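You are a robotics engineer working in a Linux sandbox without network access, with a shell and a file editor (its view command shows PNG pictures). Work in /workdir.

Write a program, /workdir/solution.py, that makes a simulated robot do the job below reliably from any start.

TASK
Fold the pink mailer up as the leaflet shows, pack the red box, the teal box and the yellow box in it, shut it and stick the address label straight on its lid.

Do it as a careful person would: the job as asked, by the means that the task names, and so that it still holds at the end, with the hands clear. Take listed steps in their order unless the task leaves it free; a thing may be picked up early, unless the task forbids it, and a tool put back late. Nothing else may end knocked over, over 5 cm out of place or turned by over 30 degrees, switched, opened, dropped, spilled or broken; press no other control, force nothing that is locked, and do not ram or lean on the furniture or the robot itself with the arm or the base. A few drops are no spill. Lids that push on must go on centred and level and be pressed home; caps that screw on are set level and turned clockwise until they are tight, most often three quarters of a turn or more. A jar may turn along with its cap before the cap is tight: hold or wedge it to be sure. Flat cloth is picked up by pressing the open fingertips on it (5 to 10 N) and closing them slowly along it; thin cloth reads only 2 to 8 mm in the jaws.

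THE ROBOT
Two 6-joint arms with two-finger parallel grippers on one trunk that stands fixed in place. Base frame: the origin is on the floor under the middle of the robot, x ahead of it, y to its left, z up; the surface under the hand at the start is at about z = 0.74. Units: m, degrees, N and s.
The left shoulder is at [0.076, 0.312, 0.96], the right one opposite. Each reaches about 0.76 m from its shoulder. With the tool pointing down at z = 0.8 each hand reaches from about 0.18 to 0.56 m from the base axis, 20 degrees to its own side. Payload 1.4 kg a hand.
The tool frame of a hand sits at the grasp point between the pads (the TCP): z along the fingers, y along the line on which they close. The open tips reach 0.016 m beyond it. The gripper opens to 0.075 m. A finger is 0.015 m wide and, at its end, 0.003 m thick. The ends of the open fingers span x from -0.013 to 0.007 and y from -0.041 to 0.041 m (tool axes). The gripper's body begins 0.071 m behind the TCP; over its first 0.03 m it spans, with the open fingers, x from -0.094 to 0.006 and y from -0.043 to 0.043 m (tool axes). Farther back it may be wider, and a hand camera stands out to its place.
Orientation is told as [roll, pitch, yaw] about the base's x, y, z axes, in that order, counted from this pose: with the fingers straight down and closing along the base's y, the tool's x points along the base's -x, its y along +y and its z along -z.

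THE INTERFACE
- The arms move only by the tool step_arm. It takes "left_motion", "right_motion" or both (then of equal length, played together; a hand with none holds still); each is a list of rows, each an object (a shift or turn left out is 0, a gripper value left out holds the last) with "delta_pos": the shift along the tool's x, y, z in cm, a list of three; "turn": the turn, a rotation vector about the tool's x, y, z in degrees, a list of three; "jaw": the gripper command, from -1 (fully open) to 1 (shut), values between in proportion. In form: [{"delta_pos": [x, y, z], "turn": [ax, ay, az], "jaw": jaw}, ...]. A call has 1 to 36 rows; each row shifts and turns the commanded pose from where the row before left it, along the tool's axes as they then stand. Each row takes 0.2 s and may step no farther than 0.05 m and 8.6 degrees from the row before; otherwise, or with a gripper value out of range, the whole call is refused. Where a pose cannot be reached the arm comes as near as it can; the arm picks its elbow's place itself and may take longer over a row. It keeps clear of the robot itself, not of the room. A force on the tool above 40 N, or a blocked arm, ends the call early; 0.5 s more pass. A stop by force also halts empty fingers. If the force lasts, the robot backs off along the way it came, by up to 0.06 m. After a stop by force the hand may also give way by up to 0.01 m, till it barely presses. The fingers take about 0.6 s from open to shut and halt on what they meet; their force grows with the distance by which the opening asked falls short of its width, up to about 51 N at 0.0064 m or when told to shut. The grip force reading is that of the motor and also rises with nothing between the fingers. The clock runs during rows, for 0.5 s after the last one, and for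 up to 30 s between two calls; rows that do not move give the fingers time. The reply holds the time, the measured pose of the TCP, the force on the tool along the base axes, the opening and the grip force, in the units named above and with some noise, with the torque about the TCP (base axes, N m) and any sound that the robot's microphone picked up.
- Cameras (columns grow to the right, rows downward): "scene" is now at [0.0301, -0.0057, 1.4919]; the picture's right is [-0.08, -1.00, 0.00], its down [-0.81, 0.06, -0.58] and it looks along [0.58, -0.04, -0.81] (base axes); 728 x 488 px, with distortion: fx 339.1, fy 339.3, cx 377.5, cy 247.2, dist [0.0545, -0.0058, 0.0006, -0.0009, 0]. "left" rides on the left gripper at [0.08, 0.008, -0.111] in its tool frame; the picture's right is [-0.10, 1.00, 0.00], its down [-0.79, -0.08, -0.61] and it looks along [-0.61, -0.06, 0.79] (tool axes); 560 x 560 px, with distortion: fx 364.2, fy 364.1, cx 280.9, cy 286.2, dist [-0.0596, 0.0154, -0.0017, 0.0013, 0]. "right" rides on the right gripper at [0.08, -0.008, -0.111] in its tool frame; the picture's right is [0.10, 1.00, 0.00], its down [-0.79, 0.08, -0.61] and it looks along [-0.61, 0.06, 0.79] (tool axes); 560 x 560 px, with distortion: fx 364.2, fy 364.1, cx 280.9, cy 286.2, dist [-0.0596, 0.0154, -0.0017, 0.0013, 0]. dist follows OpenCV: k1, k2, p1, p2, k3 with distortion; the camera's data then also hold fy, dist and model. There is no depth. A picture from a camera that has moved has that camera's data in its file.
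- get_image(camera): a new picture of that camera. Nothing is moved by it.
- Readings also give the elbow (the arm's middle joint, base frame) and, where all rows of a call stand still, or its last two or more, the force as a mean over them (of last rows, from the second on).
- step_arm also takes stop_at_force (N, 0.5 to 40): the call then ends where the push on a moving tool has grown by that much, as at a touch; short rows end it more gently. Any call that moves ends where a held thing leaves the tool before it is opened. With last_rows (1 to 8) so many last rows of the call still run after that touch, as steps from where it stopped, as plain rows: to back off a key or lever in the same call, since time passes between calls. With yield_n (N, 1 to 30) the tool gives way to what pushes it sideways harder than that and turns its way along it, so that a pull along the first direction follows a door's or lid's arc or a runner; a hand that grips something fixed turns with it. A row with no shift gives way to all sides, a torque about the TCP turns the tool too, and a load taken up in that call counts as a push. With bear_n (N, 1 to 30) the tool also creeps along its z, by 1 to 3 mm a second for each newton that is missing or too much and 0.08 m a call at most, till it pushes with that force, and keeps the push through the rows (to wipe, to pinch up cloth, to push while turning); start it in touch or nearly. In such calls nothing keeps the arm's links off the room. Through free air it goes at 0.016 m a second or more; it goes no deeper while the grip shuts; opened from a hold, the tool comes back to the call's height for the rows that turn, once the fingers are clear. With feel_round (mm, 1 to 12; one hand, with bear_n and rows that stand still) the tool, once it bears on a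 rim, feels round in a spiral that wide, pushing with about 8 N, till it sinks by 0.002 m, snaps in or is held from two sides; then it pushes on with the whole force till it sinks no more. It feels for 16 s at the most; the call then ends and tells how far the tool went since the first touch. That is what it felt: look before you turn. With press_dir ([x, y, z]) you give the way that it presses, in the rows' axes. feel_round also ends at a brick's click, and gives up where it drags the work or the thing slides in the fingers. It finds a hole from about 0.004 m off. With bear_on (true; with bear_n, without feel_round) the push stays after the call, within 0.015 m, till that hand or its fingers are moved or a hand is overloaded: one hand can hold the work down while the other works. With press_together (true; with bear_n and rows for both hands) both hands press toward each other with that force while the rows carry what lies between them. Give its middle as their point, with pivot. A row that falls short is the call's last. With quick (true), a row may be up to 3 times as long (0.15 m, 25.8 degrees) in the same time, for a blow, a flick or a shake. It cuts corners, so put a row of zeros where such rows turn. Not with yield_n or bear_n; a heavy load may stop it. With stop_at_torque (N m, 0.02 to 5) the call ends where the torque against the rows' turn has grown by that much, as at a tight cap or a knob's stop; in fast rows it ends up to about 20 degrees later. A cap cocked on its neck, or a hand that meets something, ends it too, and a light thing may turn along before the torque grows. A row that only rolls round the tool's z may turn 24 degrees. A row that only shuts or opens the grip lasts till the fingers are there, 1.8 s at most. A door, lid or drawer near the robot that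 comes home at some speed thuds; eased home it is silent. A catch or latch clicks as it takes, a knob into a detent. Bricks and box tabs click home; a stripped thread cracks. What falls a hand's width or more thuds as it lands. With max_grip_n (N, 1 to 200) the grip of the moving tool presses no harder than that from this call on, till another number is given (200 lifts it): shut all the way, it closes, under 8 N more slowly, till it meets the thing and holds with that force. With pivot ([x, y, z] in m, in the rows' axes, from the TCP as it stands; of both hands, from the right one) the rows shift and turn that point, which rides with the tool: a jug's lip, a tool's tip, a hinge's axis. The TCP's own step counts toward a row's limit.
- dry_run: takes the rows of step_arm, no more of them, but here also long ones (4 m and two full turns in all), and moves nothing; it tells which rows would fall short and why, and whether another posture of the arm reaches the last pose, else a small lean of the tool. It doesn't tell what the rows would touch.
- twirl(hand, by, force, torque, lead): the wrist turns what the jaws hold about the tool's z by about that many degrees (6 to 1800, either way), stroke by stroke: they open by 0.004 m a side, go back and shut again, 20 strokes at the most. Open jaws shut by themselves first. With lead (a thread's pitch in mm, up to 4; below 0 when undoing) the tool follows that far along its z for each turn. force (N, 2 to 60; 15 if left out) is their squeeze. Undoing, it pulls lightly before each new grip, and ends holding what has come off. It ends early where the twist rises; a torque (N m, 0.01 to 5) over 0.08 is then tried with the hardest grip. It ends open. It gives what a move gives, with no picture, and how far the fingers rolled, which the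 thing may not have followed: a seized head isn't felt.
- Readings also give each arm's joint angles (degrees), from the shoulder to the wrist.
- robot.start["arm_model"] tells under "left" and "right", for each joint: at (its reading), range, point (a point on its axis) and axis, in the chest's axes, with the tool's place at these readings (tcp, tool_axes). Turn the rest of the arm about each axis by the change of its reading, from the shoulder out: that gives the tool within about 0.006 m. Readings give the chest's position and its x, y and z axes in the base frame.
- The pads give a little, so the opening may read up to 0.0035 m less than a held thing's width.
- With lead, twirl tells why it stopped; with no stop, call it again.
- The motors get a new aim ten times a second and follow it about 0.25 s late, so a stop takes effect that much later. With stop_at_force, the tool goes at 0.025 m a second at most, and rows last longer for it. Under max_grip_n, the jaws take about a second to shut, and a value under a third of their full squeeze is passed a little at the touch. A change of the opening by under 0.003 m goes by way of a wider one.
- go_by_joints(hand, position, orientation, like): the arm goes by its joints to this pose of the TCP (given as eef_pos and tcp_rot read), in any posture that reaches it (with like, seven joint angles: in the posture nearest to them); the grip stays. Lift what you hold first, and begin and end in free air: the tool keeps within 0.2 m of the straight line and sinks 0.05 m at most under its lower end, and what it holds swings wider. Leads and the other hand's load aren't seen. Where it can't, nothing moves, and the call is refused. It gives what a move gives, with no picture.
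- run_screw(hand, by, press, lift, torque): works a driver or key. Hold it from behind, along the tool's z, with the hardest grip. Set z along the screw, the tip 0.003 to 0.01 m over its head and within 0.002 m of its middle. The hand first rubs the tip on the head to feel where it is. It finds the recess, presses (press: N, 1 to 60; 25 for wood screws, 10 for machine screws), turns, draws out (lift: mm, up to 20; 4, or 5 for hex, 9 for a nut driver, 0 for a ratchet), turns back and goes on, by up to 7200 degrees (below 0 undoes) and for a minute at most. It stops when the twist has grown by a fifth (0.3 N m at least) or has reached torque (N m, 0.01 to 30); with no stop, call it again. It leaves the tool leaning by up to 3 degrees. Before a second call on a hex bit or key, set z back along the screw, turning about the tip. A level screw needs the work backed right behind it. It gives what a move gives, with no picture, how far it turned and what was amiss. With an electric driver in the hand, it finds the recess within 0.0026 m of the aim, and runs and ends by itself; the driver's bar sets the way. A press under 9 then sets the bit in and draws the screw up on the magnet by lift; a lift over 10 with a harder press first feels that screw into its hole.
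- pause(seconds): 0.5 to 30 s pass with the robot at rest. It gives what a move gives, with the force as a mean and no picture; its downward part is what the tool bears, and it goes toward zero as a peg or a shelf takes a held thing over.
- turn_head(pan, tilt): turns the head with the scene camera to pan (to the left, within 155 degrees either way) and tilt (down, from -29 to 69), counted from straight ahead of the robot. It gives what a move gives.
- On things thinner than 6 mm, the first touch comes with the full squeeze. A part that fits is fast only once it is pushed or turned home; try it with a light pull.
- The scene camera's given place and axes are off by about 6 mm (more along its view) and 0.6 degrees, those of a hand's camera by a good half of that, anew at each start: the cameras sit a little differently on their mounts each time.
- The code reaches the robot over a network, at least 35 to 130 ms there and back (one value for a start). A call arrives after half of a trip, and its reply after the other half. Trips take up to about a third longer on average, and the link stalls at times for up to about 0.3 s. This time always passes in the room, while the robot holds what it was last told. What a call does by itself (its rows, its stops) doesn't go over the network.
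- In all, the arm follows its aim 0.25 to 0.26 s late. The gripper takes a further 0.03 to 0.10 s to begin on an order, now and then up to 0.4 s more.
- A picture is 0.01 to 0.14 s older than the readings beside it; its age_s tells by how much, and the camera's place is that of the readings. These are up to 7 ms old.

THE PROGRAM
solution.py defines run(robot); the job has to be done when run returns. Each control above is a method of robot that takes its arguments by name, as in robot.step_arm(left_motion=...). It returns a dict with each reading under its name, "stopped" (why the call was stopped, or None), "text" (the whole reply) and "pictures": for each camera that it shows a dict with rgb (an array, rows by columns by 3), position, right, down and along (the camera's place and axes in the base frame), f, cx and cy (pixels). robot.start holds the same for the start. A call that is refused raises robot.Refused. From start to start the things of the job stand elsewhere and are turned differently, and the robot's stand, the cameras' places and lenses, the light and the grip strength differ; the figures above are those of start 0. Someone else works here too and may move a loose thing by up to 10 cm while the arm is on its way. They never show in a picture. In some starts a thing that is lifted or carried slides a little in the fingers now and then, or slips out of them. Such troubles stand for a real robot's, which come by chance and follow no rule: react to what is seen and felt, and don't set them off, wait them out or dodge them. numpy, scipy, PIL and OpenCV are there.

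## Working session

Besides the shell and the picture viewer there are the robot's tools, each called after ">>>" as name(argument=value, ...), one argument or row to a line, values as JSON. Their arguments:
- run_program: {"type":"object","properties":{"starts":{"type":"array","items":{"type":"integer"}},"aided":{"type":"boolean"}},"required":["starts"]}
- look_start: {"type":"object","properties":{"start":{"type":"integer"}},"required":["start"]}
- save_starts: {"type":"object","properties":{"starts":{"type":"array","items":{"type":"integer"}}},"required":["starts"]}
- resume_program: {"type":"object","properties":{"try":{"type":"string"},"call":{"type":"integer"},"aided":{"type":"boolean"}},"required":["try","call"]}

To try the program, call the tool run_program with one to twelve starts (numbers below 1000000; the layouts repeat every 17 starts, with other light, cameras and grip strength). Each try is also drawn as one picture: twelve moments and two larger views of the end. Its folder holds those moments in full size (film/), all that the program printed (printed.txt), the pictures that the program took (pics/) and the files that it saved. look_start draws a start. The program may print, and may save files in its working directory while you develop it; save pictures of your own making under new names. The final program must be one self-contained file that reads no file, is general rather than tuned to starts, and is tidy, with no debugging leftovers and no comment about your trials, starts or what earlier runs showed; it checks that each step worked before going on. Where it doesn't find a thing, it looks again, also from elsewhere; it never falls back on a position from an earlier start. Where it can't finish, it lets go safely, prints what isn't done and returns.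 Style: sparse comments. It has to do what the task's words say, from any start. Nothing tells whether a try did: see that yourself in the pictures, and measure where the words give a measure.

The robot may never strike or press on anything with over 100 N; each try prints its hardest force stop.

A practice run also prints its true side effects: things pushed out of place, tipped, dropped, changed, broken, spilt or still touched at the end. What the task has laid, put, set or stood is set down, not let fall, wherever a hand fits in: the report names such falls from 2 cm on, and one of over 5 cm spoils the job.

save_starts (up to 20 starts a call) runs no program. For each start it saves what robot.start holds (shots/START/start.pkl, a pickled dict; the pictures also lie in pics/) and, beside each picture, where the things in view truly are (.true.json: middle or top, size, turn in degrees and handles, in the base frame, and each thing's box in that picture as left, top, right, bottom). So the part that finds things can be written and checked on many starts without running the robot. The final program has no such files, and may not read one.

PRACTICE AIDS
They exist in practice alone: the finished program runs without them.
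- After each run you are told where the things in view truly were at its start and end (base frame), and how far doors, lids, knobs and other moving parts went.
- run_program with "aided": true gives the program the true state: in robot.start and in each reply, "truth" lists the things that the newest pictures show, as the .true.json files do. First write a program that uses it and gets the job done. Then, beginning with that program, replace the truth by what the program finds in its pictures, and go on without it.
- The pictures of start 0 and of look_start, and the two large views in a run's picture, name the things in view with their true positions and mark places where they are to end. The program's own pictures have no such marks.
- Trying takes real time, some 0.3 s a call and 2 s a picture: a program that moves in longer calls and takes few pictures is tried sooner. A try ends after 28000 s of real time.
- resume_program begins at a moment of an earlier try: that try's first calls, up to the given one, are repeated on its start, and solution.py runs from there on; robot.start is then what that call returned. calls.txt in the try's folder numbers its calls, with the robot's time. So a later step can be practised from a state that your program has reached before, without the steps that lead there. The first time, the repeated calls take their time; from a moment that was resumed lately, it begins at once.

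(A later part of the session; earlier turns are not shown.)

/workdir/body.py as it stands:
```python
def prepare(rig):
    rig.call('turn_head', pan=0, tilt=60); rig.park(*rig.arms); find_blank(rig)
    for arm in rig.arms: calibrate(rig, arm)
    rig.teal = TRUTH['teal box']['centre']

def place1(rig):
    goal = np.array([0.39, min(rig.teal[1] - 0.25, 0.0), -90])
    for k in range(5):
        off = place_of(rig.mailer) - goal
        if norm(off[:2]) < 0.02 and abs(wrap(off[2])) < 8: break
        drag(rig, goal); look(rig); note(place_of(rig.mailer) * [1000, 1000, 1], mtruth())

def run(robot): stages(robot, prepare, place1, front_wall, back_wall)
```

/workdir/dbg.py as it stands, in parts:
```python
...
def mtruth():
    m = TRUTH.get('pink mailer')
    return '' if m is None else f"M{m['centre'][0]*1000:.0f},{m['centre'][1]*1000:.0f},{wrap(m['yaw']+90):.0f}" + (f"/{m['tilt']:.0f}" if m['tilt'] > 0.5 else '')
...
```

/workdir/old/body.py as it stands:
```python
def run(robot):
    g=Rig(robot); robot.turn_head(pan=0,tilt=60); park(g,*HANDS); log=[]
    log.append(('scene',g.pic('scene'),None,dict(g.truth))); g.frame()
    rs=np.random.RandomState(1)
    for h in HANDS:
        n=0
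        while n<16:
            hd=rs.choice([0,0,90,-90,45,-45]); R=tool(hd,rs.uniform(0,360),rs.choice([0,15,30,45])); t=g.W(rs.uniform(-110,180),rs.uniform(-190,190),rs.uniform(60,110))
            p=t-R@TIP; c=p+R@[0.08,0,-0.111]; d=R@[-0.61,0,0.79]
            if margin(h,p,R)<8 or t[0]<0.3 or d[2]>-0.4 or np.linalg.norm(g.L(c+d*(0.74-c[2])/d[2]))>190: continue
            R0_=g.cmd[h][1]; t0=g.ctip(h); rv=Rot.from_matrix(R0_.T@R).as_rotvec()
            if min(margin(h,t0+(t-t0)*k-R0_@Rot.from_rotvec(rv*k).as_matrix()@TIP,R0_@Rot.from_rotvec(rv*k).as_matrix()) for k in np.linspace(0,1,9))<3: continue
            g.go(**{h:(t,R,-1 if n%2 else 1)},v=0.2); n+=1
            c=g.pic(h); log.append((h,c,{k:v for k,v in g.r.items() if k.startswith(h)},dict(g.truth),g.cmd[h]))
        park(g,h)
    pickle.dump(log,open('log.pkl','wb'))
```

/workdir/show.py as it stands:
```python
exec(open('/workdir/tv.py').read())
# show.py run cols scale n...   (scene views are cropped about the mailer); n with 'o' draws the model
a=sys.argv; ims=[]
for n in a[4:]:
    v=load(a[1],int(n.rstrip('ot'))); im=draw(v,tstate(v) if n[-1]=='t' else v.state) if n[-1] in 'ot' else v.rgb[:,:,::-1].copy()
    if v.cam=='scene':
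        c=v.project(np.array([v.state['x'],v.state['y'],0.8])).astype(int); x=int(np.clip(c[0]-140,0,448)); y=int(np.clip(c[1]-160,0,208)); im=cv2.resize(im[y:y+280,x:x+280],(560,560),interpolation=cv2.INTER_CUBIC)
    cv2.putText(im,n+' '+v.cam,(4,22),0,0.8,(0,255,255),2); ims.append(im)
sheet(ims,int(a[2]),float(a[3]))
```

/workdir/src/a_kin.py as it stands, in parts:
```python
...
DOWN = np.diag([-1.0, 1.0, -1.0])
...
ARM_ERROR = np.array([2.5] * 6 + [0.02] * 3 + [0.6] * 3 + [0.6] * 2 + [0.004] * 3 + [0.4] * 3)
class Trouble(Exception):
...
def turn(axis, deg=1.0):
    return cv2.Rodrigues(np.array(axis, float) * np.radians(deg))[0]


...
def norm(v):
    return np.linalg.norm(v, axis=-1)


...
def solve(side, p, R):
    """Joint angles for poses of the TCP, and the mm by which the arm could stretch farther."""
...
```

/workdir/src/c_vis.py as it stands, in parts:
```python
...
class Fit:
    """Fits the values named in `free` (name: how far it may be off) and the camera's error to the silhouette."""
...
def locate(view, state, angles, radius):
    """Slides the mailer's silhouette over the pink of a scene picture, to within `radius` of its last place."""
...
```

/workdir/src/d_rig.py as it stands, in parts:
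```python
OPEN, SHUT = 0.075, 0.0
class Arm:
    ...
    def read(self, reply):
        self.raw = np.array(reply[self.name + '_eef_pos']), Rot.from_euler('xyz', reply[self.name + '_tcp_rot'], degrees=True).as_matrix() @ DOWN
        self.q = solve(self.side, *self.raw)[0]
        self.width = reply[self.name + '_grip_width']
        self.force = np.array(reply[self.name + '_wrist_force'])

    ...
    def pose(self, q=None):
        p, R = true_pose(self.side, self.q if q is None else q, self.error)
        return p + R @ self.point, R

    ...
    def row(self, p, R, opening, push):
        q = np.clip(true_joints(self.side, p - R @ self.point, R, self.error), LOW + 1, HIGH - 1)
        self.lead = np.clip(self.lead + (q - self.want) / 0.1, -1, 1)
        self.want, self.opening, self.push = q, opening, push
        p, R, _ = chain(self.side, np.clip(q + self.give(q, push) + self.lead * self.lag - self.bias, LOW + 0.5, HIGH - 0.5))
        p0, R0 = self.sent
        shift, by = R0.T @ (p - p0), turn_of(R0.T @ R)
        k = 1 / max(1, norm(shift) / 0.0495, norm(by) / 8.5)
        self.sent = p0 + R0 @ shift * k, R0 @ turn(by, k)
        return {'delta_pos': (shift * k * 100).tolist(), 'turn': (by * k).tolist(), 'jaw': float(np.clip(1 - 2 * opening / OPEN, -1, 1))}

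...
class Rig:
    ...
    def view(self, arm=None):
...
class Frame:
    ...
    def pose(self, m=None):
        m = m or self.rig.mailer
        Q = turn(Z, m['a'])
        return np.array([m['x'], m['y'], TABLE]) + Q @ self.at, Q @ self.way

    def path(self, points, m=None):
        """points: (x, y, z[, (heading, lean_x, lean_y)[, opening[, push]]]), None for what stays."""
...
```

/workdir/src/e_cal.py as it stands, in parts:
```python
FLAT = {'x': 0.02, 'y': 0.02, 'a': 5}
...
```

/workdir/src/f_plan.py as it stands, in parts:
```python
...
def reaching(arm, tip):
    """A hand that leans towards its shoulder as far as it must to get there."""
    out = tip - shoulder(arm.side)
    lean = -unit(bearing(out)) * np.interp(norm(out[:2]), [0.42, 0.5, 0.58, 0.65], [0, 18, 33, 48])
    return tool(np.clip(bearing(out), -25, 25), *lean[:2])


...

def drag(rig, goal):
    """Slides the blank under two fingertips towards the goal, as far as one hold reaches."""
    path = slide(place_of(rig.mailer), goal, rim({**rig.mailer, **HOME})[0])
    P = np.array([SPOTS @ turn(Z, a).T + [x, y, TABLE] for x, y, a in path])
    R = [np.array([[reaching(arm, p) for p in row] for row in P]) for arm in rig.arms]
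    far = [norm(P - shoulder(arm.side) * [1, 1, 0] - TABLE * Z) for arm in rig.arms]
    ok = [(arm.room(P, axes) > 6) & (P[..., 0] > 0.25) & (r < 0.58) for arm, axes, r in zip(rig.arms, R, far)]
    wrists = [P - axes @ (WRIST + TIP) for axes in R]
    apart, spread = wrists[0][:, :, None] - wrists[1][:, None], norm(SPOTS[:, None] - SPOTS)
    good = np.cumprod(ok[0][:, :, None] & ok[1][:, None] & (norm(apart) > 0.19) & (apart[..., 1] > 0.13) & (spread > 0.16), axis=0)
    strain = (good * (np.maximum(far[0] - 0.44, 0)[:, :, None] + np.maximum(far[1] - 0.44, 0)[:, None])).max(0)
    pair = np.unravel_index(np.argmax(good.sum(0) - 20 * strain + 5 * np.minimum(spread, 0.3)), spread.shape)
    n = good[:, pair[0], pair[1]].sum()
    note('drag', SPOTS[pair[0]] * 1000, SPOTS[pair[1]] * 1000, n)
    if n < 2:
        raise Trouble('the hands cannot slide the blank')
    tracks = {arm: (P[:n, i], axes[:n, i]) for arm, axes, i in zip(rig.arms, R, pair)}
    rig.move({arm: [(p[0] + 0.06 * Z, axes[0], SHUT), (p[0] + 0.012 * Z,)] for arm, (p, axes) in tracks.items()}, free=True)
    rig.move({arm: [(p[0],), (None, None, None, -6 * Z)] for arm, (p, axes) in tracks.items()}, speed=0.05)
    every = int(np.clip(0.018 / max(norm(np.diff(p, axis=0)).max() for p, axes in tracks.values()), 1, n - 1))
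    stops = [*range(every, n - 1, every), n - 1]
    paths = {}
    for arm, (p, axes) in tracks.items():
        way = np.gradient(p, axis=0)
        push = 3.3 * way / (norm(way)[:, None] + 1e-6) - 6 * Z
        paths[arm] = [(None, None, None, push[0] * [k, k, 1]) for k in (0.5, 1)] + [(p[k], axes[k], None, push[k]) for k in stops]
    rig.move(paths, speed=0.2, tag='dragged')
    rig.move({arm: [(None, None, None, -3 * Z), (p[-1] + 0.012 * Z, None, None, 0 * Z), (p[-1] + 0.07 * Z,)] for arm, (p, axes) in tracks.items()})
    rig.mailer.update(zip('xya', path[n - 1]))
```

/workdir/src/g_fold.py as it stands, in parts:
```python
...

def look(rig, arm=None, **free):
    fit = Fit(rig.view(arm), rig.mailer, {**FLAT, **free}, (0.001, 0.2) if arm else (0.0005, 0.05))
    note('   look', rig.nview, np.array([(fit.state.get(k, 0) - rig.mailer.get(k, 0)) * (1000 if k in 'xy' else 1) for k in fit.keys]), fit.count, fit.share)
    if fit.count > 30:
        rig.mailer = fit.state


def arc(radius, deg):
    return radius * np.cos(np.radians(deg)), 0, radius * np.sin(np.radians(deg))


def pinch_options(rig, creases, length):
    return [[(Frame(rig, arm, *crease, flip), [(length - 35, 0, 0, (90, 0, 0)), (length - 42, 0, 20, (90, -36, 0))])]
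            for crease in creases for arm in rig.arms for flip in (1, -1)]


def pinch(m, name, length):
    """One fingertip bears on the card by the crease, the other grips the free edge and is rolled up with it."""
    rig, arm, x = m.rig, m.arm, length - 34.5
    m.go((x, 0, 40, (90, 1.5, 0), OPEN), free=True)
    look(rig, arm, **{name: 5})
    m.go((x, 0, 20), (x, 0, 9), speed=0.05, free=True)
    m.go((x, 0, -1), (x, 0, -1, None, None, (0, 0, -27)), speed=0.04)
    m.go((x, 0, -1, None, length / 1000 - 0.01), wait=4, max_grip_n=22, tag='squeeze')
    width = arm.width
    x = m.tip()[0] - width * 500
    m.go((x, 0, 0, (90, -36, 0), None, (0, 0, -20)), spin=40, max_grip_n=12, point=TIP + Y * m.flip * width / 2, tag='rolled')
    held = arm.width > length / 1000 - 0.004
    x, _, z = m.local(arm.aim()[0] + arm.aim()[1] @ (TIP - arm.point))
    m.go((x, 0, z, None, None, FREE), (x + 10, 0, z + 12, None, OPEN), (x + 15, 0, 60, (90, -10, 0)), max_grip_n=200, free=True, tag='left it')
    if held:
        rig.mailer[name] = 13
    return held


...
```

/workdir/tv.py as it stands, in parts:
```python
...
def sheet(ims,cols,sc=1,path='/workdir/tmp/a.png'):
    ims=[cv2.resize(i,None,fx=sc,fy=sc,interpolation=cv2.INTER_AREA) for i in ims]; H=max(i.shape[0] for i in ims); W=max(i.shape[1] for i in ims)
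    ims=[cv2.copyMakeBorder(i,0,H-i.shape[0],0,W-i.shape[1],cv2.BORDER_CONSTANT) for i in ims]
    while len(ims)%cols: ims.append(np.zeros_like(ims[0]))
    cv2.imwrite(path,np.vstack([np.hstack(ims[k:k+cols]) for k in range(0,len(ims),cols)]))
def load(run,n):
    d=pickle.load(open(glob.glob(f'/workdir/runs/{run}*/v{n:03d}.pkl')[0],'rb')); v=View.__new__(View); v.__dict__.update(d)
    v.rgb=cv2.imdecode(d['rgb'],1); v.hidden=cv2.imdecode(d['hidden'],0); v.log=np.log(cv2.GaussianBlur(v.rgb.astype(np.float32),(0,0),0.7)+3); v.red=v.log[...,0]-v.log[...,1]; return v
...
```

View /workdir/tmp/a.png

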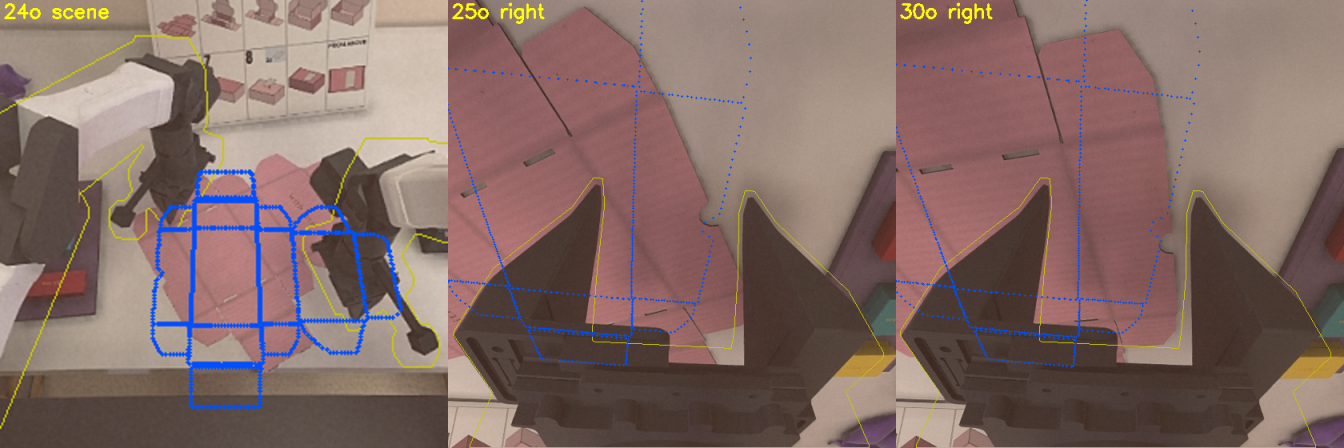

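```bash
cd /workdir && cat > fake.py <<'E'
exec(open('/workdir/tv.py').read())
def note(*a): print(*a)
class Fake:
    def __init__(s,arms,verbose=True): s.P={a['name']:list(a['sent']) for a in arms}; s.W={a['name']:a['width'] for a in arms}; s.start=s.reply(); s.verbose=verbose
    def reply(s):
        r={'stopped':None,'text':''}
        for n,(p,R) in s.P.items(): r.update({n+'_eef_pos':p,n+'_tcp_rot':Rot.from_matrix(R@DOWN).as_euler('xyz',degrees=True),n+'_grip_width':s.W[n],n+'_wrist_force':[0,0,0]})
        return r
    def step_arm(s,**k):
        for n in s.P:
            for i,row in enumerate(k.get(n+'_motion',[])):
                p,R=s.P[n]; s.P[n]=[p+R@row['delta_pos']/100,R@turn(row['turn'])]; s.W[n]=(1-row['jaw'])/2*OPEN
                if s.verbose==n: print(n,i+1,(s.P[n][0]*1000).round(),solve(1 if n=='left' else -1,*s.P[n])[0].round(1))
        return s.reply()
def fake(run,stage,verbose=False):
    st=[pickle.loads(v) for v in pickle.load(open(glob.glob(f'/workdir/runs/{run}*/state.pkl')[0],'rb')).values()]
    name,d,arms=[x for x in st if x[0]==stage][0]; rig=Rig(Fake(arms,verbose)); rig.__dict__.update(d)
    for a,x in zip(rig.arms,arms): a.__dict__.update(x)
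    return rig
E
python3 - <<'E' | tail -36
exec(open('/workdir/fake.py').read())
rig=fake('041','prepare','right'); print(rig.right.error/ARM_ERROR)
drag(rig,np.array([.39,0,-90]))
E
```

```text
right 10 [ 509. -195.  813.] [12.6 52.3 66.1 53.8 88.6  1.4]
right 11 [ 506. -195.  785.] [12.6 54.2 69.4 49.1 88.6  1.4]
right 12 [ 506. -195.  761.] [12.6 56.4 71.  45.3 88.6  1.5]
right 1 [ 518. -199.  760.] [11.8 58.7 66.7 46.8 88.4  0.4]
right 2 [ 505. -202.  741.] [11.9 60.7 67.7 46.8 88.4  0.4]
right 1 [ 492. -207.  739.] [11.7 60.9 68.1 49.2 88.8  0.3]
right 2 [ 479. -212.  737.] [11.6 61.2 68.5 51.6 89.2  0.2]
right 3 [ 475. -211.  746.] [11.3 58.  72.5 49.8 88.  -0.3]
right 4 [ 467. -213.  746.] [11.2 58.5 72.  51.9 87.9 -0.3]
right 5 [ 461. -212.  745.] [11.3 59.1 71.6 53.3 87.3 -0.1]
right 6 [ 454. -207.  742.] [11.9 59.8 71.4 54.5 86.8 -0. ]
right 7 [ 449. -205.  743.] [12.3 59.9 71.3 55.7 86.7  0. ]
right 8 [ 444. -204.  744.] [12.6 60.  71.2 56.8 86.7  0. ]
right 9 [ 438. -203.  745.] [12.9 60.  71.3 57.9 86.6  0.1]
right 10 [ 434. -201.  754.] [13.3 57.1 74.6 56.4 86.5  0.1]
right 11 [ 426. -200.  754.] [13.7 55.2 78.2 54.6 86.3  0.1]
right 12 [ 417. -199.  755.] [14.2 53.5 81.6 53.  86.4  0. ]
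right 13 [ 407. -201.  755.] [14.4 51.7 85.  51.4 86.6 -0. ]
right 14 [ 398. -201.  755.] [14.7 50.  88.3 49.8 86.6 -0. ]
right 15 [ 387. -200.  756.] [15.2 47.8 92.4 47.8 86.4 -0. ]
right 16 [ 374. -200.  757.] [15.8 45.6 96.5 45.8 86.3 -0.1]
right 17 [ 362. -199.  757.] [ 16.4  43.5 100.4  43.9  86.1  -0.1]
right 18 [ 350. -198.  758.] [ 17.2  41.5 104.2  42.1  86.   -0.1]
right 19 [ 337. -198.  758.] [ 18.   39.6 107.7  40.4  85.9  -0.1]
right 20 [ 325. -196.  759.] [ 18.8  37.7 111.1  38.8  85.7  -0.1]
right 21 [ 314. -195.  759.] [ 19.8  35.9 114.3  37.2  85.6  -0.1]
right 22 [ 302. -194.  759.] [ 20.9  34.2 117.3  35.7  85.5  -0.1]
right 23 [ 290. -192.  760.] [ 22.1  32.5 120.2  34.3  85.4  -0.1]
right 24 [ 279. -190.  760.] [ 23.4  30.9 123.   33.   85.3  -0.1]
right 25 [ 267. -188.  761.] [ 24.6  29.4 125.7  31.8  85.2   1.6]
right 26 [ 257. -187.  761.] [ 25.9  27.9 128.2  30.6  85.1   2.9]
right 1 [ 269. -185.  761.] [ 25.7  27.5 127.6  29.   86.1   2.6]
right 2 [ 282. -183.  762.] [ 25.5  27.  127.1  27.4  87.1   2.4]
right 3 [ 287. -181.  781.] [ 25.4  24.3 125.3  31.5  87.1   2.3]
right 4 [ 287. -182.  811.] [ 25.2  19.4 123.5  38.1  87.1   2. ]
right 5 [ 286. -184.  841.] [ 25.   15.1 121.   44.9  87.1   1.7]
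```

```bash
cd /workdir && cp body.py body_main.py && cat >> body.py <<'E'
_c2 = Rig.call
def c2(self, name, **a):
    n = len(a.get('right_motion', []))
    if n > 22:
        for i, j in ((0, 9), (9, 14), (14, 17), (17, 19), (19, 21), (21, n)):
            r = _c2(self, name, **{k: v[i:j] for k, v in a.items()})
            note(j, *[x for h in self.arms for x in (h.force, h.q - solve(h.side, *h.sent)[0], h.pose()[0] * 1000)], mtruth()); self.view(self.right)
            if r['stopped']: break
        raise Trouble('x')
    return _c2(self, name, **a)
Rig.call = c2
E
./mk 041
```

```text
01:37:42
```

>>> resume_program(
  try="041_start11",
  call=45,
  aided=true,
)

```text
start 11: the program ran to its end; ended at 72 s after 15 calls; force stops 0; side effects: gift mailer front is still touched; picture: runs/042_start11/film.png
truly, at the start (base frame, m): pink mailer middle [0.423, 0.003, 0.741], turned -123.0 degrees; red box middle [0.363, 0.278, 0.759], turned 95.0 degrees; pink mailer inside top [0.426, 0.001, 0.742], turned -123.0 degrees; teal box middle [0.447, 0.285, 0.76], turned 95.0 degrees; yellow box middle [0.532, 0.292, 0.759], turned 95.0 degrees; address label middle [0.436, -0.399, 0.815], turned -88.0 degrees; pink mailer right front ear middle [0.289, -0.045, 0.741], turned to -0.0 degrees (shut 90.0, open 0.0); pink mailer right wall top middle [0.337, -0.127, 0.741], turned to 0.0 degrees (shut 90.0, open 0.0); pink mailer right outer wall middle [0.356, -0.099, 0.741], turned to -0.0 degrees (shut 90.0, open 0.0); pink mailer right inner wall middle [0.319, -0.154, 0.741], turned to 0.0 degrees (shut 90.0, open 0.0); pink mailer front wall middle [0.351, 0.051, 0.741], turned to 0.0 degrees (shut 90.0, open 0.0); pink mailer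 right back ear middle [0.432, -0.139, 0.741], turned to 0.0 degrees (shut 90.0, open 0.0); pink mailer back wall middle [0.496, -0.045, 0.741], turned to -0.0 degrees (shut 90.0, open 0.0); pink mailer left front ear middle [0.414, 0.144, 0.741], turned to -0.0 degrees (shut 90.0, open 0.0); pink mailer right lid wing middle [0.51, -0.181, 0.741], turned to 0.0 degrees (shut 90.0, open 0.0); pink mailer left outer wall middle [0.49, 0.105, 0.741], turned to -0.0 degrees (shut 90.0, open 0.0)
truly, at the end (base frame, m): pink mailer middle [0.441, -0.017, 0.741], turned -149.0 degrees; red box middle [0.363, 0.278, 0.759], turned 95.0 degrees; pink mailer inside top [0.443, -0.02, 0.742], turned -149.0 degrees; teal box middle [0.447, 0.285, 0.76], turned 95.0 degrees; yellow box middle [0.532, 0.292, 0.759], turned 95.0 degrees; address label middle [0.436, -0.399, 0.815], turned -88.0 degrees; pink mailer left front ear middle [0.494, 0.114, 0.741], turned to 0.1 degrees (shut 90.0, open 0.0); pink mailer front wall middle [0.397, 0.057, 0.741], turned to 0.0 degrees (shut 90.0, open 0.0); pink mailer right inner wall middle [0.28, -0.113, 0.741], turned to 0.0 degrees (shut 90.0, open 0.0); pink mailer right wall top middle [0.308, -0.097, 0.741], turned to 0.0 degrees (shut 90.0, open 0.0); pink mailer right back ear middle [0.388, -0.148, 0.741], turned to 0.1 degrees (shut 90.0, open 0.0); pink mailer left outer wall middle [0.546, 0.046, 0.741], turned to 0.0 degrees (shut 90.0, open 0.0); pink mailer right outer wall middle [0.336, -0.079, 0.741], turned to -0.0 degrees (shut 90.0, open 0.0); pink mailer left wall top middle [0.574, 0.063, 0.741], turned to 0.0 degrees (shut 90.0, open 0.0); pink mailer right lid wing middle [0.439, -0.221, 0.741], turned to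 0.0 degrees (shut 90.0, open 0.0); pink mailer left inner wall middle [0.602, 0.08, 0.741], turned to 0.0 degrees (shut 90.0, open 0.0)
truly, parts that move: pink mailer right front ear turns from 90 (shut) to 0 (open) degrees: -0 at the start, -0 to 0.2 on the way, 0.2 at the end; pink mailer right wall top turns from 90 (shut) to 0 (open) degrees: 0 at the start, 0 to 0 on the way, 0 at the end; pink mailer right outer wall turns from 90 (shut) to 0 (open) degrees: -0 at the start, -0 to -0 on the way, -0 at the end; pink mailer right inner wall turns from 90 (shut) to 0 (open) degrees: 0 at the start, 0 to 0 on the way, 0 at the end; pink mailer front wall turns from 90 (shut) to 0 (open) degrees: 0 at the start, 0 to 0 on the way, 0 at the end; pink mailer right back ear turns from 90 (shut) to 0 (open) degrees: 0 at the start, 0 to 0.1 on the way, 0.1 at the end; pink mailer back wall turns from 90 (shut) to 0 (open) degrees: -0 at the start, -0.1 to 0.1 on the way, 0.1 at the end; pink mailer left front ear turns from 90 (shut) to 0 (open) degrees: -0 at the start, -0 to 0.1 on the way, 0.1 at the end
resumed after prepare
drag [-88 58 0] [185 -110 0] 25
9 [-3.3 -0.7 5.4] [-3 -3.7 4.9 4.8 4.2 -3] [429.2 118.7 741.5] [1.4 0.3 8.4] [-13.3 29 -58.5 24.7 2.4 -2.6] [469 -197.5 740.6] M442,12,-47
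14 [-4.5 0.9 7] [-4.5 -0.3 -1.9 7.5 3.9 -4.3] [449.7 121.1 741.6] [4.7 0.4 6.5] [-11.6 20.3 -41.6 16.4 2.7 -2.8] [426 -196.9 740.9] M445,13,-56
17 [-0.2 2.5 4.8] [-4.1 -0.2 -2.1 7.5 3.2 -4.3] [448.6 115.9 742] [7.1 0.1 5.2] [-10.2 14.3 -29.8 9.4 3 -3.1] [396.2 -197.1 739.1] M442,12,-58
19 [-0.2 3.5 6.8] [-3.8 -0.3 -2 7.1 3.2 -4] [448.7 113.4 742] [5.3 -1.5 4.3] [-8.7 10.6 -22.9 4.7 3.2 -3.4] [379.7 -193.9 739] M442,9,-58
21 [1 2.5 6.5] [-3.2 -0.6 -1.7 6 3 -3.3] [450.1 106.1 742.3] [6 -0.9 5.1] [-6.7 7.1 -16.5 1.3 3.1 -3.6] [357.6 -189.4 738.9] M442,2,-59
26 [0.9 1.7 4.6] [-1.2 -1.1 -1 3.7 2.9 -1] [449.1 86.4 742.3] [6.3 0.3 4.8] [-0.9 -0.5 -2.5 -4.4 1.7 -1.4] [294.1 -177.3 738.7] M441,-17,-59
TROUBLE x
```

```bash
cd /workdir && python3 show.py 042 4 0.65 24 25 26 27 28 29 30; ls runs/042*/film
```

```text
00_0s.png
01_7s.png
02_14s.png
03_28s.png
04_34s.png
05_41s.png
06_47s.png
07_52s.png
08_58s.png
09_70s.png
10_72s.png
11_72s.png
```

View /workdir/tmp/a.png

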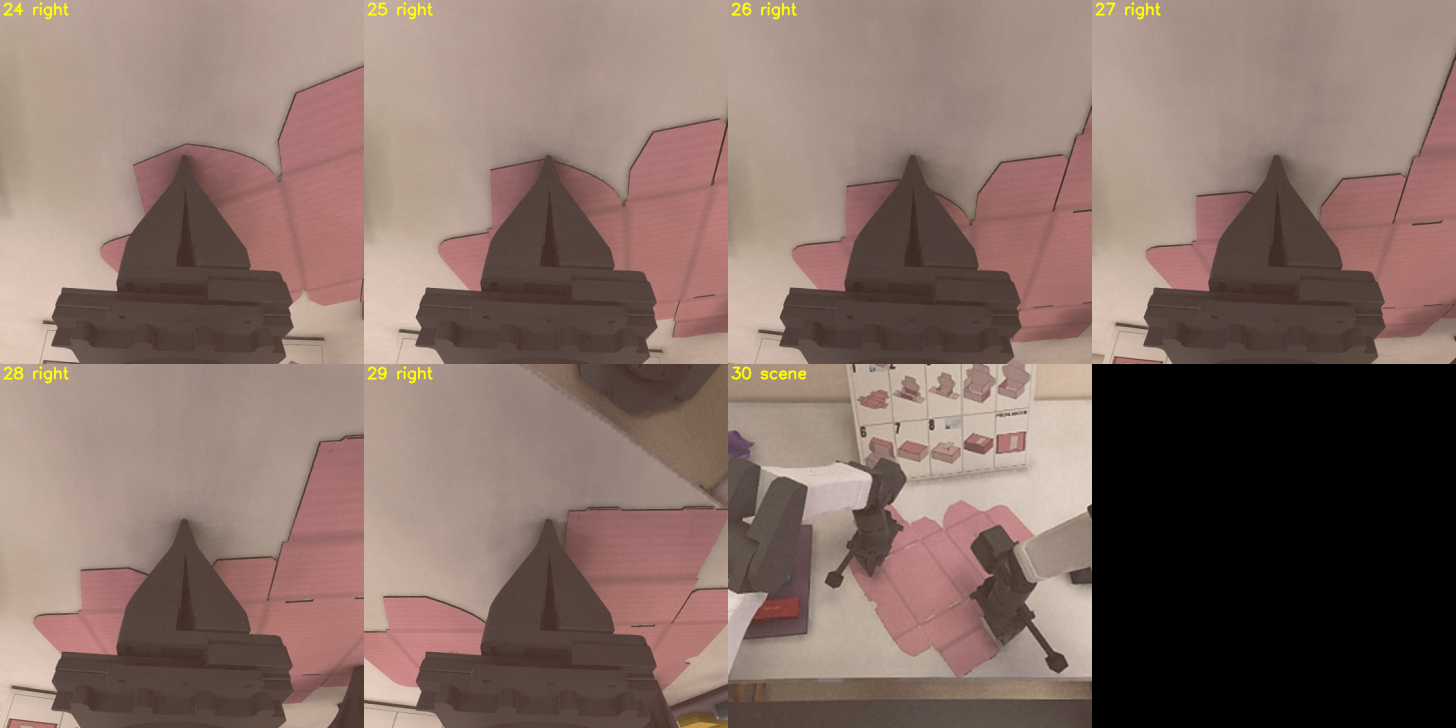

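```bash
cd /workdir && cp body_main.py body.py && python3 - <<'E'
s=open('src/f_plan.py').read()
a=s.index("SPOTS ="); b=s.index("def drag(")
s=s[:a]+'''SPOTS = np.array([(u, v, 0) for u in (-36, 0, 36) for v in (-70, -35, 0, 35, 70)] + [(u, v, 0) for u in (140, 172, 205) for v in (-58, 0, 58)]) / 1000


'''+s[b:]
s=s.replace("np.interp(norm(out[:2]), [0.42, 0.5, 0.58, 0.65], [0, 18, 33, 48])","np.interp(norm(out[:2]), [0.3, 0.42, 0.5, 0.58, 0.65], [0, 8, 18, 33, 48])")
s=s.replace("(norm(apart) > 0.19) & (apart[..., 1] > 0.13) & (spread > 0.16)","(norm(apart) > 0.18) & (apart[..., 1] > 0.1) & (spread > 0.135)")
s=s.replace("-6 * Z)] for arm","-4 * Z)] for arm").replace("push = 3.3 * way / (norm(way)[:, None] + 1e-6) - 6 * Z","push = 2.2 * way / (norm(way)[:, None] + 1e-6) - 4 * Z")
s=s.replace("[(None, None, None, push[0] * [k, k, 1]) for k in (0.5, 1)] +","[(None, None, None, push[0])] +").replace("(None, None, None, -3 * Z), ","(None, None, None, -2 * Z), ").replace("0.018 / max","0.022 / max")
open('src/f_plan.py','w').write(s)
s=open('src/g_fold.py').read()
a=s.index("def look("); b=s.index("def arc(")
s=s[:a]+'''def look(rig, arm=None, **free):
    """Updates the mailer's place and the creases named in `free`; tells whether the picture agreed."""
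    view = rig.view(arm)
    camera = (0.001, 0.2) if arm else (0.0005, 0.05)
    fit = Fit(view, rig.mailer, {**FLAT, **free}, camera, (24, 16, 10, 6, 4) if arm else (10, 6, 4, 4))
    if not arm and fit.share < 0.75:
        fit = Fit(view, locate(view, rig.mailer, rig.mailer['a'] + np.arange(-60, 61, 5), 0.2), {**FLAT, **free}, camera, (10, 6, 4, 4))
    note('   look', rig.nview, np.array([(fit.state.get(k, 0) - rig.mailer.get(k, 0)) * (1000 if k in 'xy' else 1) for k in fit.keys]), fit.count, fit.share)
    if fit.share < 0.6 or fit.count < 25:
        return False
    rig.mailer = fit.state
    return True


'''+s[b:]
s=s.replace("(0, 0, -27)","(0, 0, -24)").replace("wait=4, max_grip_n=22","wait=3, max_grip_n=20").replace("(0, 0, -20)), spin=40","(0, 0, -19)), spin=40")
open('src/g_fold.py','w').write(s)
E
./mk 041
```

```text
01:41:44
```

>>> resume_program(
  try="041_start11",
  call=45,
  aided=true,
)

```text
start 11: the program ran to its end; ended at 204 s after 91 calls; force stops 2, the hardest at 44 N; side effects: none; picture: runs/043_start11/film.png
truly, at the start (base frame, m): pink mailer middle [0.423, 0.003, 0.741], turned -123.0 degrees; red box middle [0.363, 0.278, 0.759], turned 95.0 degrees; pink mailer inside top [0.426, 0.001, 0.742], turned -123.0 degrees; teal box middle [0.447, 0.285, 0.76], turned 95.0 degrees; yellow box middle [0.532, 0.292, 0.759], turned 95.0 degrees; address label middle [0.436, -0.399, 0.815], turned -88.0 degrees; pink mailer right front ear middle [0.289, -0.045, 0.741], turned to -0.0 degrees (shut 90.0, open 0.0); pink mailer right wall top middle [0.337, -0.127, 0.741], turned to 0.0 degrees (shut 90.0, open 0.0); pink mailer right outer wall middle [0.356, -0.099, 0.741], turned to -0.0 degrees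 (shut 90.0, open 0.0); pink mailer right inner wall middle [0.319, -0.154, 0.741], turned to 0.0 degrees (shut 90.0, open 0.0); pink mailer front wall middle [0.351, 0.051, 0.741], turned to 0.0 degrees (shut 90.0, open 0.0); pink mailer right back ear middle [0.432, -0.139, 0.741], turned to 0.0 degrees (shut 90.0, open 0.0); pink mailer back wall middle [0.496, -0.045, 0.741], turned to -0.0 degrees (shut 90.0, open 0.0); pink mailer left front ear middle [0.414, 0.144, 0.741], turned to -0.0 degrees (shut 90.0, open 0.0); pink mailer right lid wing middle [0.51, -0.181, 0.741], turned to 0.0 degrees (shut 90.0, open 0.0); pink mailer left outer wall middle [0.49, 0.105, 0.741], turned to -0.0 degrees (shut 90.0, open 0.0)
truly, at the end (base frame, m): pink mailer middle [0.392, -0.007, 0.741], turned -176.0 degrees; red box middle [0.363, 0.278, 0.759], turned 95.0 degrees; pink mailer inside top [0.392, -0.011, 0.742], turned -176.0 degrees; teal box middle [0.447, 0.285, 0.76], turned 95.0 degrees; yellow box middle [0.532, 0.292, 0.759], turned 95.0 degrees; address label middle [0.436, -0.399, 0.815], turned -88.0 degrees; purple gift board middle [0.447, 0.285, 0.745], turned 95.0 degrees; pink mailer back wall middle [0.399, -0.094, 0.741], turned to -0.0 degrees (shut 90.0, open 0.0); pink mailer right back ear middle [0.286, -0.101, 0.741], turned to 0.3 degrees (shut 90.0, open 0.0); pink mailer lid middle [0.405, -0.18, 0.741], turned to -0.0 degrees (shut 90.0, open 0.0); pink mailer right lid wing middle [0.3, -0.189, 0.741], turned to 0.4 degrees (shut 90.0, open 0.0); pink mailer front wall middle [0.387, 0.056, 0.771], turned to 75.6 degrees (shut 90.0, open 0.0); pink mailer right outer wall middle [0.27, -0.017, 0.741], turned to 0.0 degrees (shut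 90.0, open 0.0); pink mailer right front ear middle [0.274, 0.047, 0.769], turned to -0.2 degrees (shut 90.0, open 0.0); pink mailer left back ear middle [0.511, -0.084, 0.741], turned to 0.4 degrees (shut 90.0, open 0.0); pink mailer right wall top middle [0.237, -0.019, 0.741], turned to -0.0 degrees (shut 90.0, open 0.0)
truly, parts that move: pink mailer right front ear turns from 90 (shut) to 0 (open) degrees: -0 at the start, -10.1 to 0.1 on the way, -0.2 at the end; pink mailer right wall top turns from 90 (shut) to 0 (open) degrees: 0 at the start, -0.1 to 0 on the way, -0 at the end; pink mailer right outer wall turns from 90 (shut) to 0 (open) degrees: -0 at the start, -0 to 0.3 on the way, 0 at the end; pink mailer right inner wall turns from 90 (shut) to 0 (open) degrees: 0 at the start, 0 to 0 on the way, -0 at the end; pink mailer front wall turns from 90 (shut) to 0 (open) degrees: 0 at the start, -0.2 to 143.5 on the way, 75.6 at the end; pink mailer right back ear turns from 90 (shut) to 0 (open) degrees: 0 at the start, 0 to 0.4 on the way, 0.3 at the end; pink mailer back wall turns from 90 (shut) to 0 (open) degrees: -0 at the start, -0.2 to 0.1 on the way, -0 at the end; pink mailer left front ear turns from 90 (shut) to 0 (open) degrees: -0 at the start, -10.1 to 0.2 on the way, -0.2 at the end
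13.7 0.5 9.9] e [-0 2 1] w 0 F [-3 -2 3] | M391,-4,-86 FW140 LFE-5 RFE-5
pressed  l c [-6 35 18] d [-12.8 0.6 8.2] e [-0 2 1] w 0 F [-3 -1 5] | M391,-4,-86 FW144 LFE-10 RFE-10
back     l c [-106 35 90] d [-0.7 0.6 1.4] e [0 1 0] w 0 F [1 3 -0] | M391,-4,-86 FW76
   look 31 [-0 -3.2 -0.3 -7.8] 264 0.88
== front_wall: call 103 t 148.1 view 31 M391,-4,-86 FW76
   choose 2 of 8 25
   look 32 [-1 1.5 0.1 -0.5] 74 0.97
squeeze  r c [249 -30 -1] d [5 -0.9 -0.2] e [-0 -1 -0] w 60.7 F [4 0 28] | M391,-5,-86 
rolled   r c [224 -30 -0] d [-1.4 0.1 -1] e [-0 0 -0] w 55.1 F [2 -0 15] | M391,-5,-86 TF16
left it  r c [263 -30 61] d [0 0 0] e [0 0 0] w 75.1 F [-1 1 -1] | M391,-6,-86 TF14
   choose 72 of 144 21.05
press    l c [-5 -40 0] d [-2.9 0 1.7] e [-0 1 0] w 0 F [-1 -1 17] | M391,-6,-86 FW76 TF14
   >> ['stopped in row 4 (right hand): the force on the tool passed its limit at 44 N (the readings are from after the stop); the commanded pose is now the measured one']
up       r c [283 -32 61] d [0 0 0] e [0 0 0] w 32.9 F [-0 -1 -0] | M392,-7,-86 FW76 TF14
up       r c [198 -30 35] d [6.6 7.4 -7.2] e [3 -2 1] w 34.7 F [1 1 0] | M392,-7,-86 FW76 TF14
up       r c [183 -30 72] d [5.3 3.5 -14.4] e [2 -2 0] w 34.7 F [1 1 -1] | M392,-7,-86 FW76 TF14
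up       r c [159 -30 103] d [4.9 2 -14.3] e [2 -2 1] w 34.7 F [0 2 0] | M392,-7,-86 FW76 TF14
grip     r c [159 -30 103] d [5.8 2.1 -15.4] e [2 -2 1] w 0 F [0 0 -0] | M392,-7,-86 FW76 TF14
over     r c [137 -30 121] d [3.6 -0.4 -15.7] e [2 -2 1] w 0 F [-0 -1 -1] | M392,-7,-86 FW76 TF14
over     r c [107 -30 137] d [3.5 -0.5 -15.2] e [2 -2 1] w 0 F [0 -0 -0] | M392,-7,-86 FW76
over     r c [68 -30 145] d [1.9 -0 -17.9] e [2 -2 1] w 0 F [2 -3 -0] | M392,-7,-86 FW76
over     r c [22 -30 142] d [-2.1 0 -27.8] e [2 -1 1] w 0 F [2 -2 -1] | M392,-7,-86 FW76
!! room right -24 over
over     r c [-77 39 103] d [4.8 -10.6 -30.4] e [0 -3 1] w 0 F [3 -3 -0] | M392,-7,-86 FW76
!! room right -70 over
over     r c [-90 15 53] d [4.4 -4.2 -32] e [1 -2 1] w 0 F [0 -1 -0] | M392,-7,-86 FW76
!! room right -108 over
over     r c [-91 -5 7] d [1.9 6.1 -6.1] e [3 -1 1] w 0 F [0 1 7] | M392,-7,-86 FW76
!! room right -70 return
return   r c [76 -30 144] d [1.7 -1 -17.4] e [2 -2 0] w 0 F [-2 3 -0] | M392,-7,-86 FW76
open     r c [76 -30 144] d [1.7 -2.2 -18] e [2 -2 1] w 30.1 F [-1 1 0] | M392,-7,-86 FW76
away     r c [92 -30 240] d [-0.4 -3.2 -22.7] e [1 -2 0] w 30.1 F [1 -2 -1] | M392,-7,-86 FW76
== back_wall: call 136 t 203.5 view 36 M392,-7,-86 FW76
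```

```bash
cd /workdir && head -42 runs/043*/printed.txt | cut -c1-150
```

```text
resumed after prepare
drag [-36 70 0] [140 -58 0] 25
dragged  l c [13 47 0] d [2.7 -0.3 3.3] e [-0 -0 0] w 0 F [-1 2 7] r c [2 -170 -0] d [3.8 2.9 0.9] e [1 -1 -0] w 0 F [2 3 6] | M394,-11,-64 
   look 24 [4.1 -10.7 26.5] 155 0.87
[394.1 -10.7 -63.5] M394,-11,-64
drag [-36 -70 0] [205 0 0] 25
dragged  l c [-75 -45 0] d [3.7 4.3 1.9] e [1 -0 0] w 0 F [3 -0 4] r c [172 -90 -0] d [3.7 6.6 1.1] e [2 -1 0] w 0 F [1 3 3] | M386,-2,-76 
   look 25 [-3.9 -1.6 14.5] 132 0.75
[386.1 -1.6 -75.5] M386,-2,-76
drag [-36 -70 0] [205 0 0] 25
dragged  l c [-53 -55 0] d [1 3.3 1.9] e [0 -1 -0] w 0 F [2 -1 2] r c [198 -47 -0] d [-0.2 4.5 0.8] e [1 1 -0] w 0 F [-1 3 3] | M385,1,-82 
   look 26 [-4.4 2 8.8] 126 0.74
[385.6 2 -81.2] M385,1,-82
drag [-36 -70 0] [205 58 0] 25
dragged  l c [-44 -60 0] d [-1 4.9 1.7] e [1 0 0] w 0 F [1 -2 2] r c [214 30 -0] d [0.3 6.8 1.6] e [1 -0 -0] w 0 F [-2 4 5] | M388,1,-86 
   look 27 [-1.9 1.2 4.7] 149 0.75
[388.1 1.2 -85.3] M388,1,-86
== place1: call 65 t 86.0 view 27 M388,1,-86 
   choose 3 of 8 25
   look 28 [-0.2 2.2 -0 1.5] 58 0.85
   >> ['stopped in row 5 (right hand): the force on the tool passed its limit at 40 N (the readings are from after the stop); the commanded pose is no
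squeeze  r c [-83 -45 -1] d [-2.6 0.8 0.2] e [0 0 0] w 51.1 F [3 -3 0] | M389,-5,-85 
rolled   r c [-60 -45 -0] d [5 0.4 -1.3] e [0 -1 -0] w 50.2 F [2 0 20] | M389,-5,-85 
left it  r c [-96 -45 58] d [0 0 0] e [0 0 0] w 74.9 F [1 -1 0] | M389,-5,-85 
   choose 3 of 8 24.52
   look 29 [1.7 -5.6 0.6 0.2] 53 0.8
squeeze  r c [-83 -45 -1] d [1 -1.1 -3] e [-0 -0 0] w 68.6 F [-1 -0 25] | M389,-3,-85 
rolled   r c [-48 -45 -0] d [7.3 -2.9 -5.7] e [-1 -2 -0] w 52.7 F [1 -2 17] | M390,-2,-85 FW8
left it  r c [-91 -44 60] d [0 0 0] e [0 0 0] w 74.5 F [2 -3 0] | M390,-3,-85 FW8
   choose 3 of 8 25
   look 30 [1.3 2.2 -0.1 5.3] 56 0.84
squeeze  r c [-83 -45 -1] d [-1.1 0.9 -3.7] e [0 -0 0] w 63.5 F [-2 1 25] | M390,-1,-86 FW8
rolled   r c [-52 -45 -0] d [2.4 1.3 -2.1] e [0 -1 0] w 59.6 F [-2 -0 16] | M390,-2,-86 FW47
left it  r c [-93 -46 59] d [0 0 0] e [0 0 0] w 75.1 F [2 -3 0] | M391,-4,-85 FW19
   choose 36 of 96 25
press    r c [30 -40 -0] d [2.2 -0.7 0.2] e [0 -0 -0] w 0 F [1 0 15] | M391,-4,-85 FW19
sweep    l c [-98 35 5] d [-11.2 0.9 -1.7] e [0 2 1] w 0 F [-3 -2 1] | M391,-4,-85 FW19
sweep    l c [-68 35 30] d [-25.2 0.4 -1.2] e [-0 5 1] w 0 F [-6 -0 1] | M391,-4,-86 FW47
sweep    l c [-32 35 42] d [-12.5 0.5 0] e [-0 2 1] w 0 F [-4 -2 0] | M391,-4,-86 FW102
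sweep    l c [-7 35 30] d [-14.5 0.8 0.1] e [-0 3 1] w 0 F [-5 -3 1] | M391,-4,-86 FW137
sweep    l c [-6 35 18] d [-13.7 0.5 9.9] e [-0 2 1] w 0 F [-3 -2 3] | M391,-4,-86 FW140 LFE-5 RFE-5
pressed  l c [-6 35 18] d [-12.8 0.6 8.2] e [-0 2 1] w 0 F [-3 -1 5] | M391,-4,-86 FW144 LFE-10 RFE-10
```

```bash
cd /workdir && python3 - <<'E'
exec(open('/workdir/tv.py').read())
ims=[]
for s in range(17):
    st=pickle.load(open(f'shots/{s}/start.pkl','rb')); print(s,np.round(st['left_eef_pos'],2),np.round(st['right_eef_pos'],2),end=' | ')
    if s in (7,12,15): ims.append(st['pictures']['scene']['rgb'][:,:,::-1])
ims.append(cv2.resize(cv2.imread('runs/043_start11/film/09'+os.path.basename(glob.glob('runs/043_start11/film/09*')[0])[2:]),(728,488)))
sheet(ims,2,0.85)
E
```

```text
0 [0.25 0.48 0.95] [ 0.32 -0.11  0.96] | 1 [0.3  0.14 0.98] [ 0.35 -0.18  0.96] | 2 [0.34 0.31 0.96] [ 0.27 -0.06  1.  ] | 3 [0.27 0.04 1.  ] [ 0.32 -0.3   0.96] | 4 [0.24 0.49 0.96] [ 0.26 -0.08  0.98] | 5 [0.32 0.1  0.96] [ 0.31 -0.24  0.96] | 6 [0.29 0.42 0.96] [ 0.34 -0.26  1.02] | 7 [0.27 0.05 0.99] [ 0.34 -0.28  0.96] | 8 [0.33 0.08 0.96] [ 0.33 -0.22  0.96] | 9 [0.36 0.17 0.96] [ 0.35 -0.18  0.96] | 10 [0.32 0.23 1.02] [ 0.27 -0.04  1.  ] | 11 [0.24 0.49 1.02] [ 0.26 -0.08  1.  ] | 12 [0.27 0.04 0.99] [ 0.32 -0.23  0.98] | 13 [0.28 0.   0.96] [ 0.32 -0.23  0.98] | 14 [0.32 0.09 0.96] [ 0.29 -0.16  0.99] | 15 [0.31 0.13 0.96] [ 0.36 -0.17  0.96] | 16 [0.27 0.05 0.99] [ 0.34 -0.21  0.96] | 
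```

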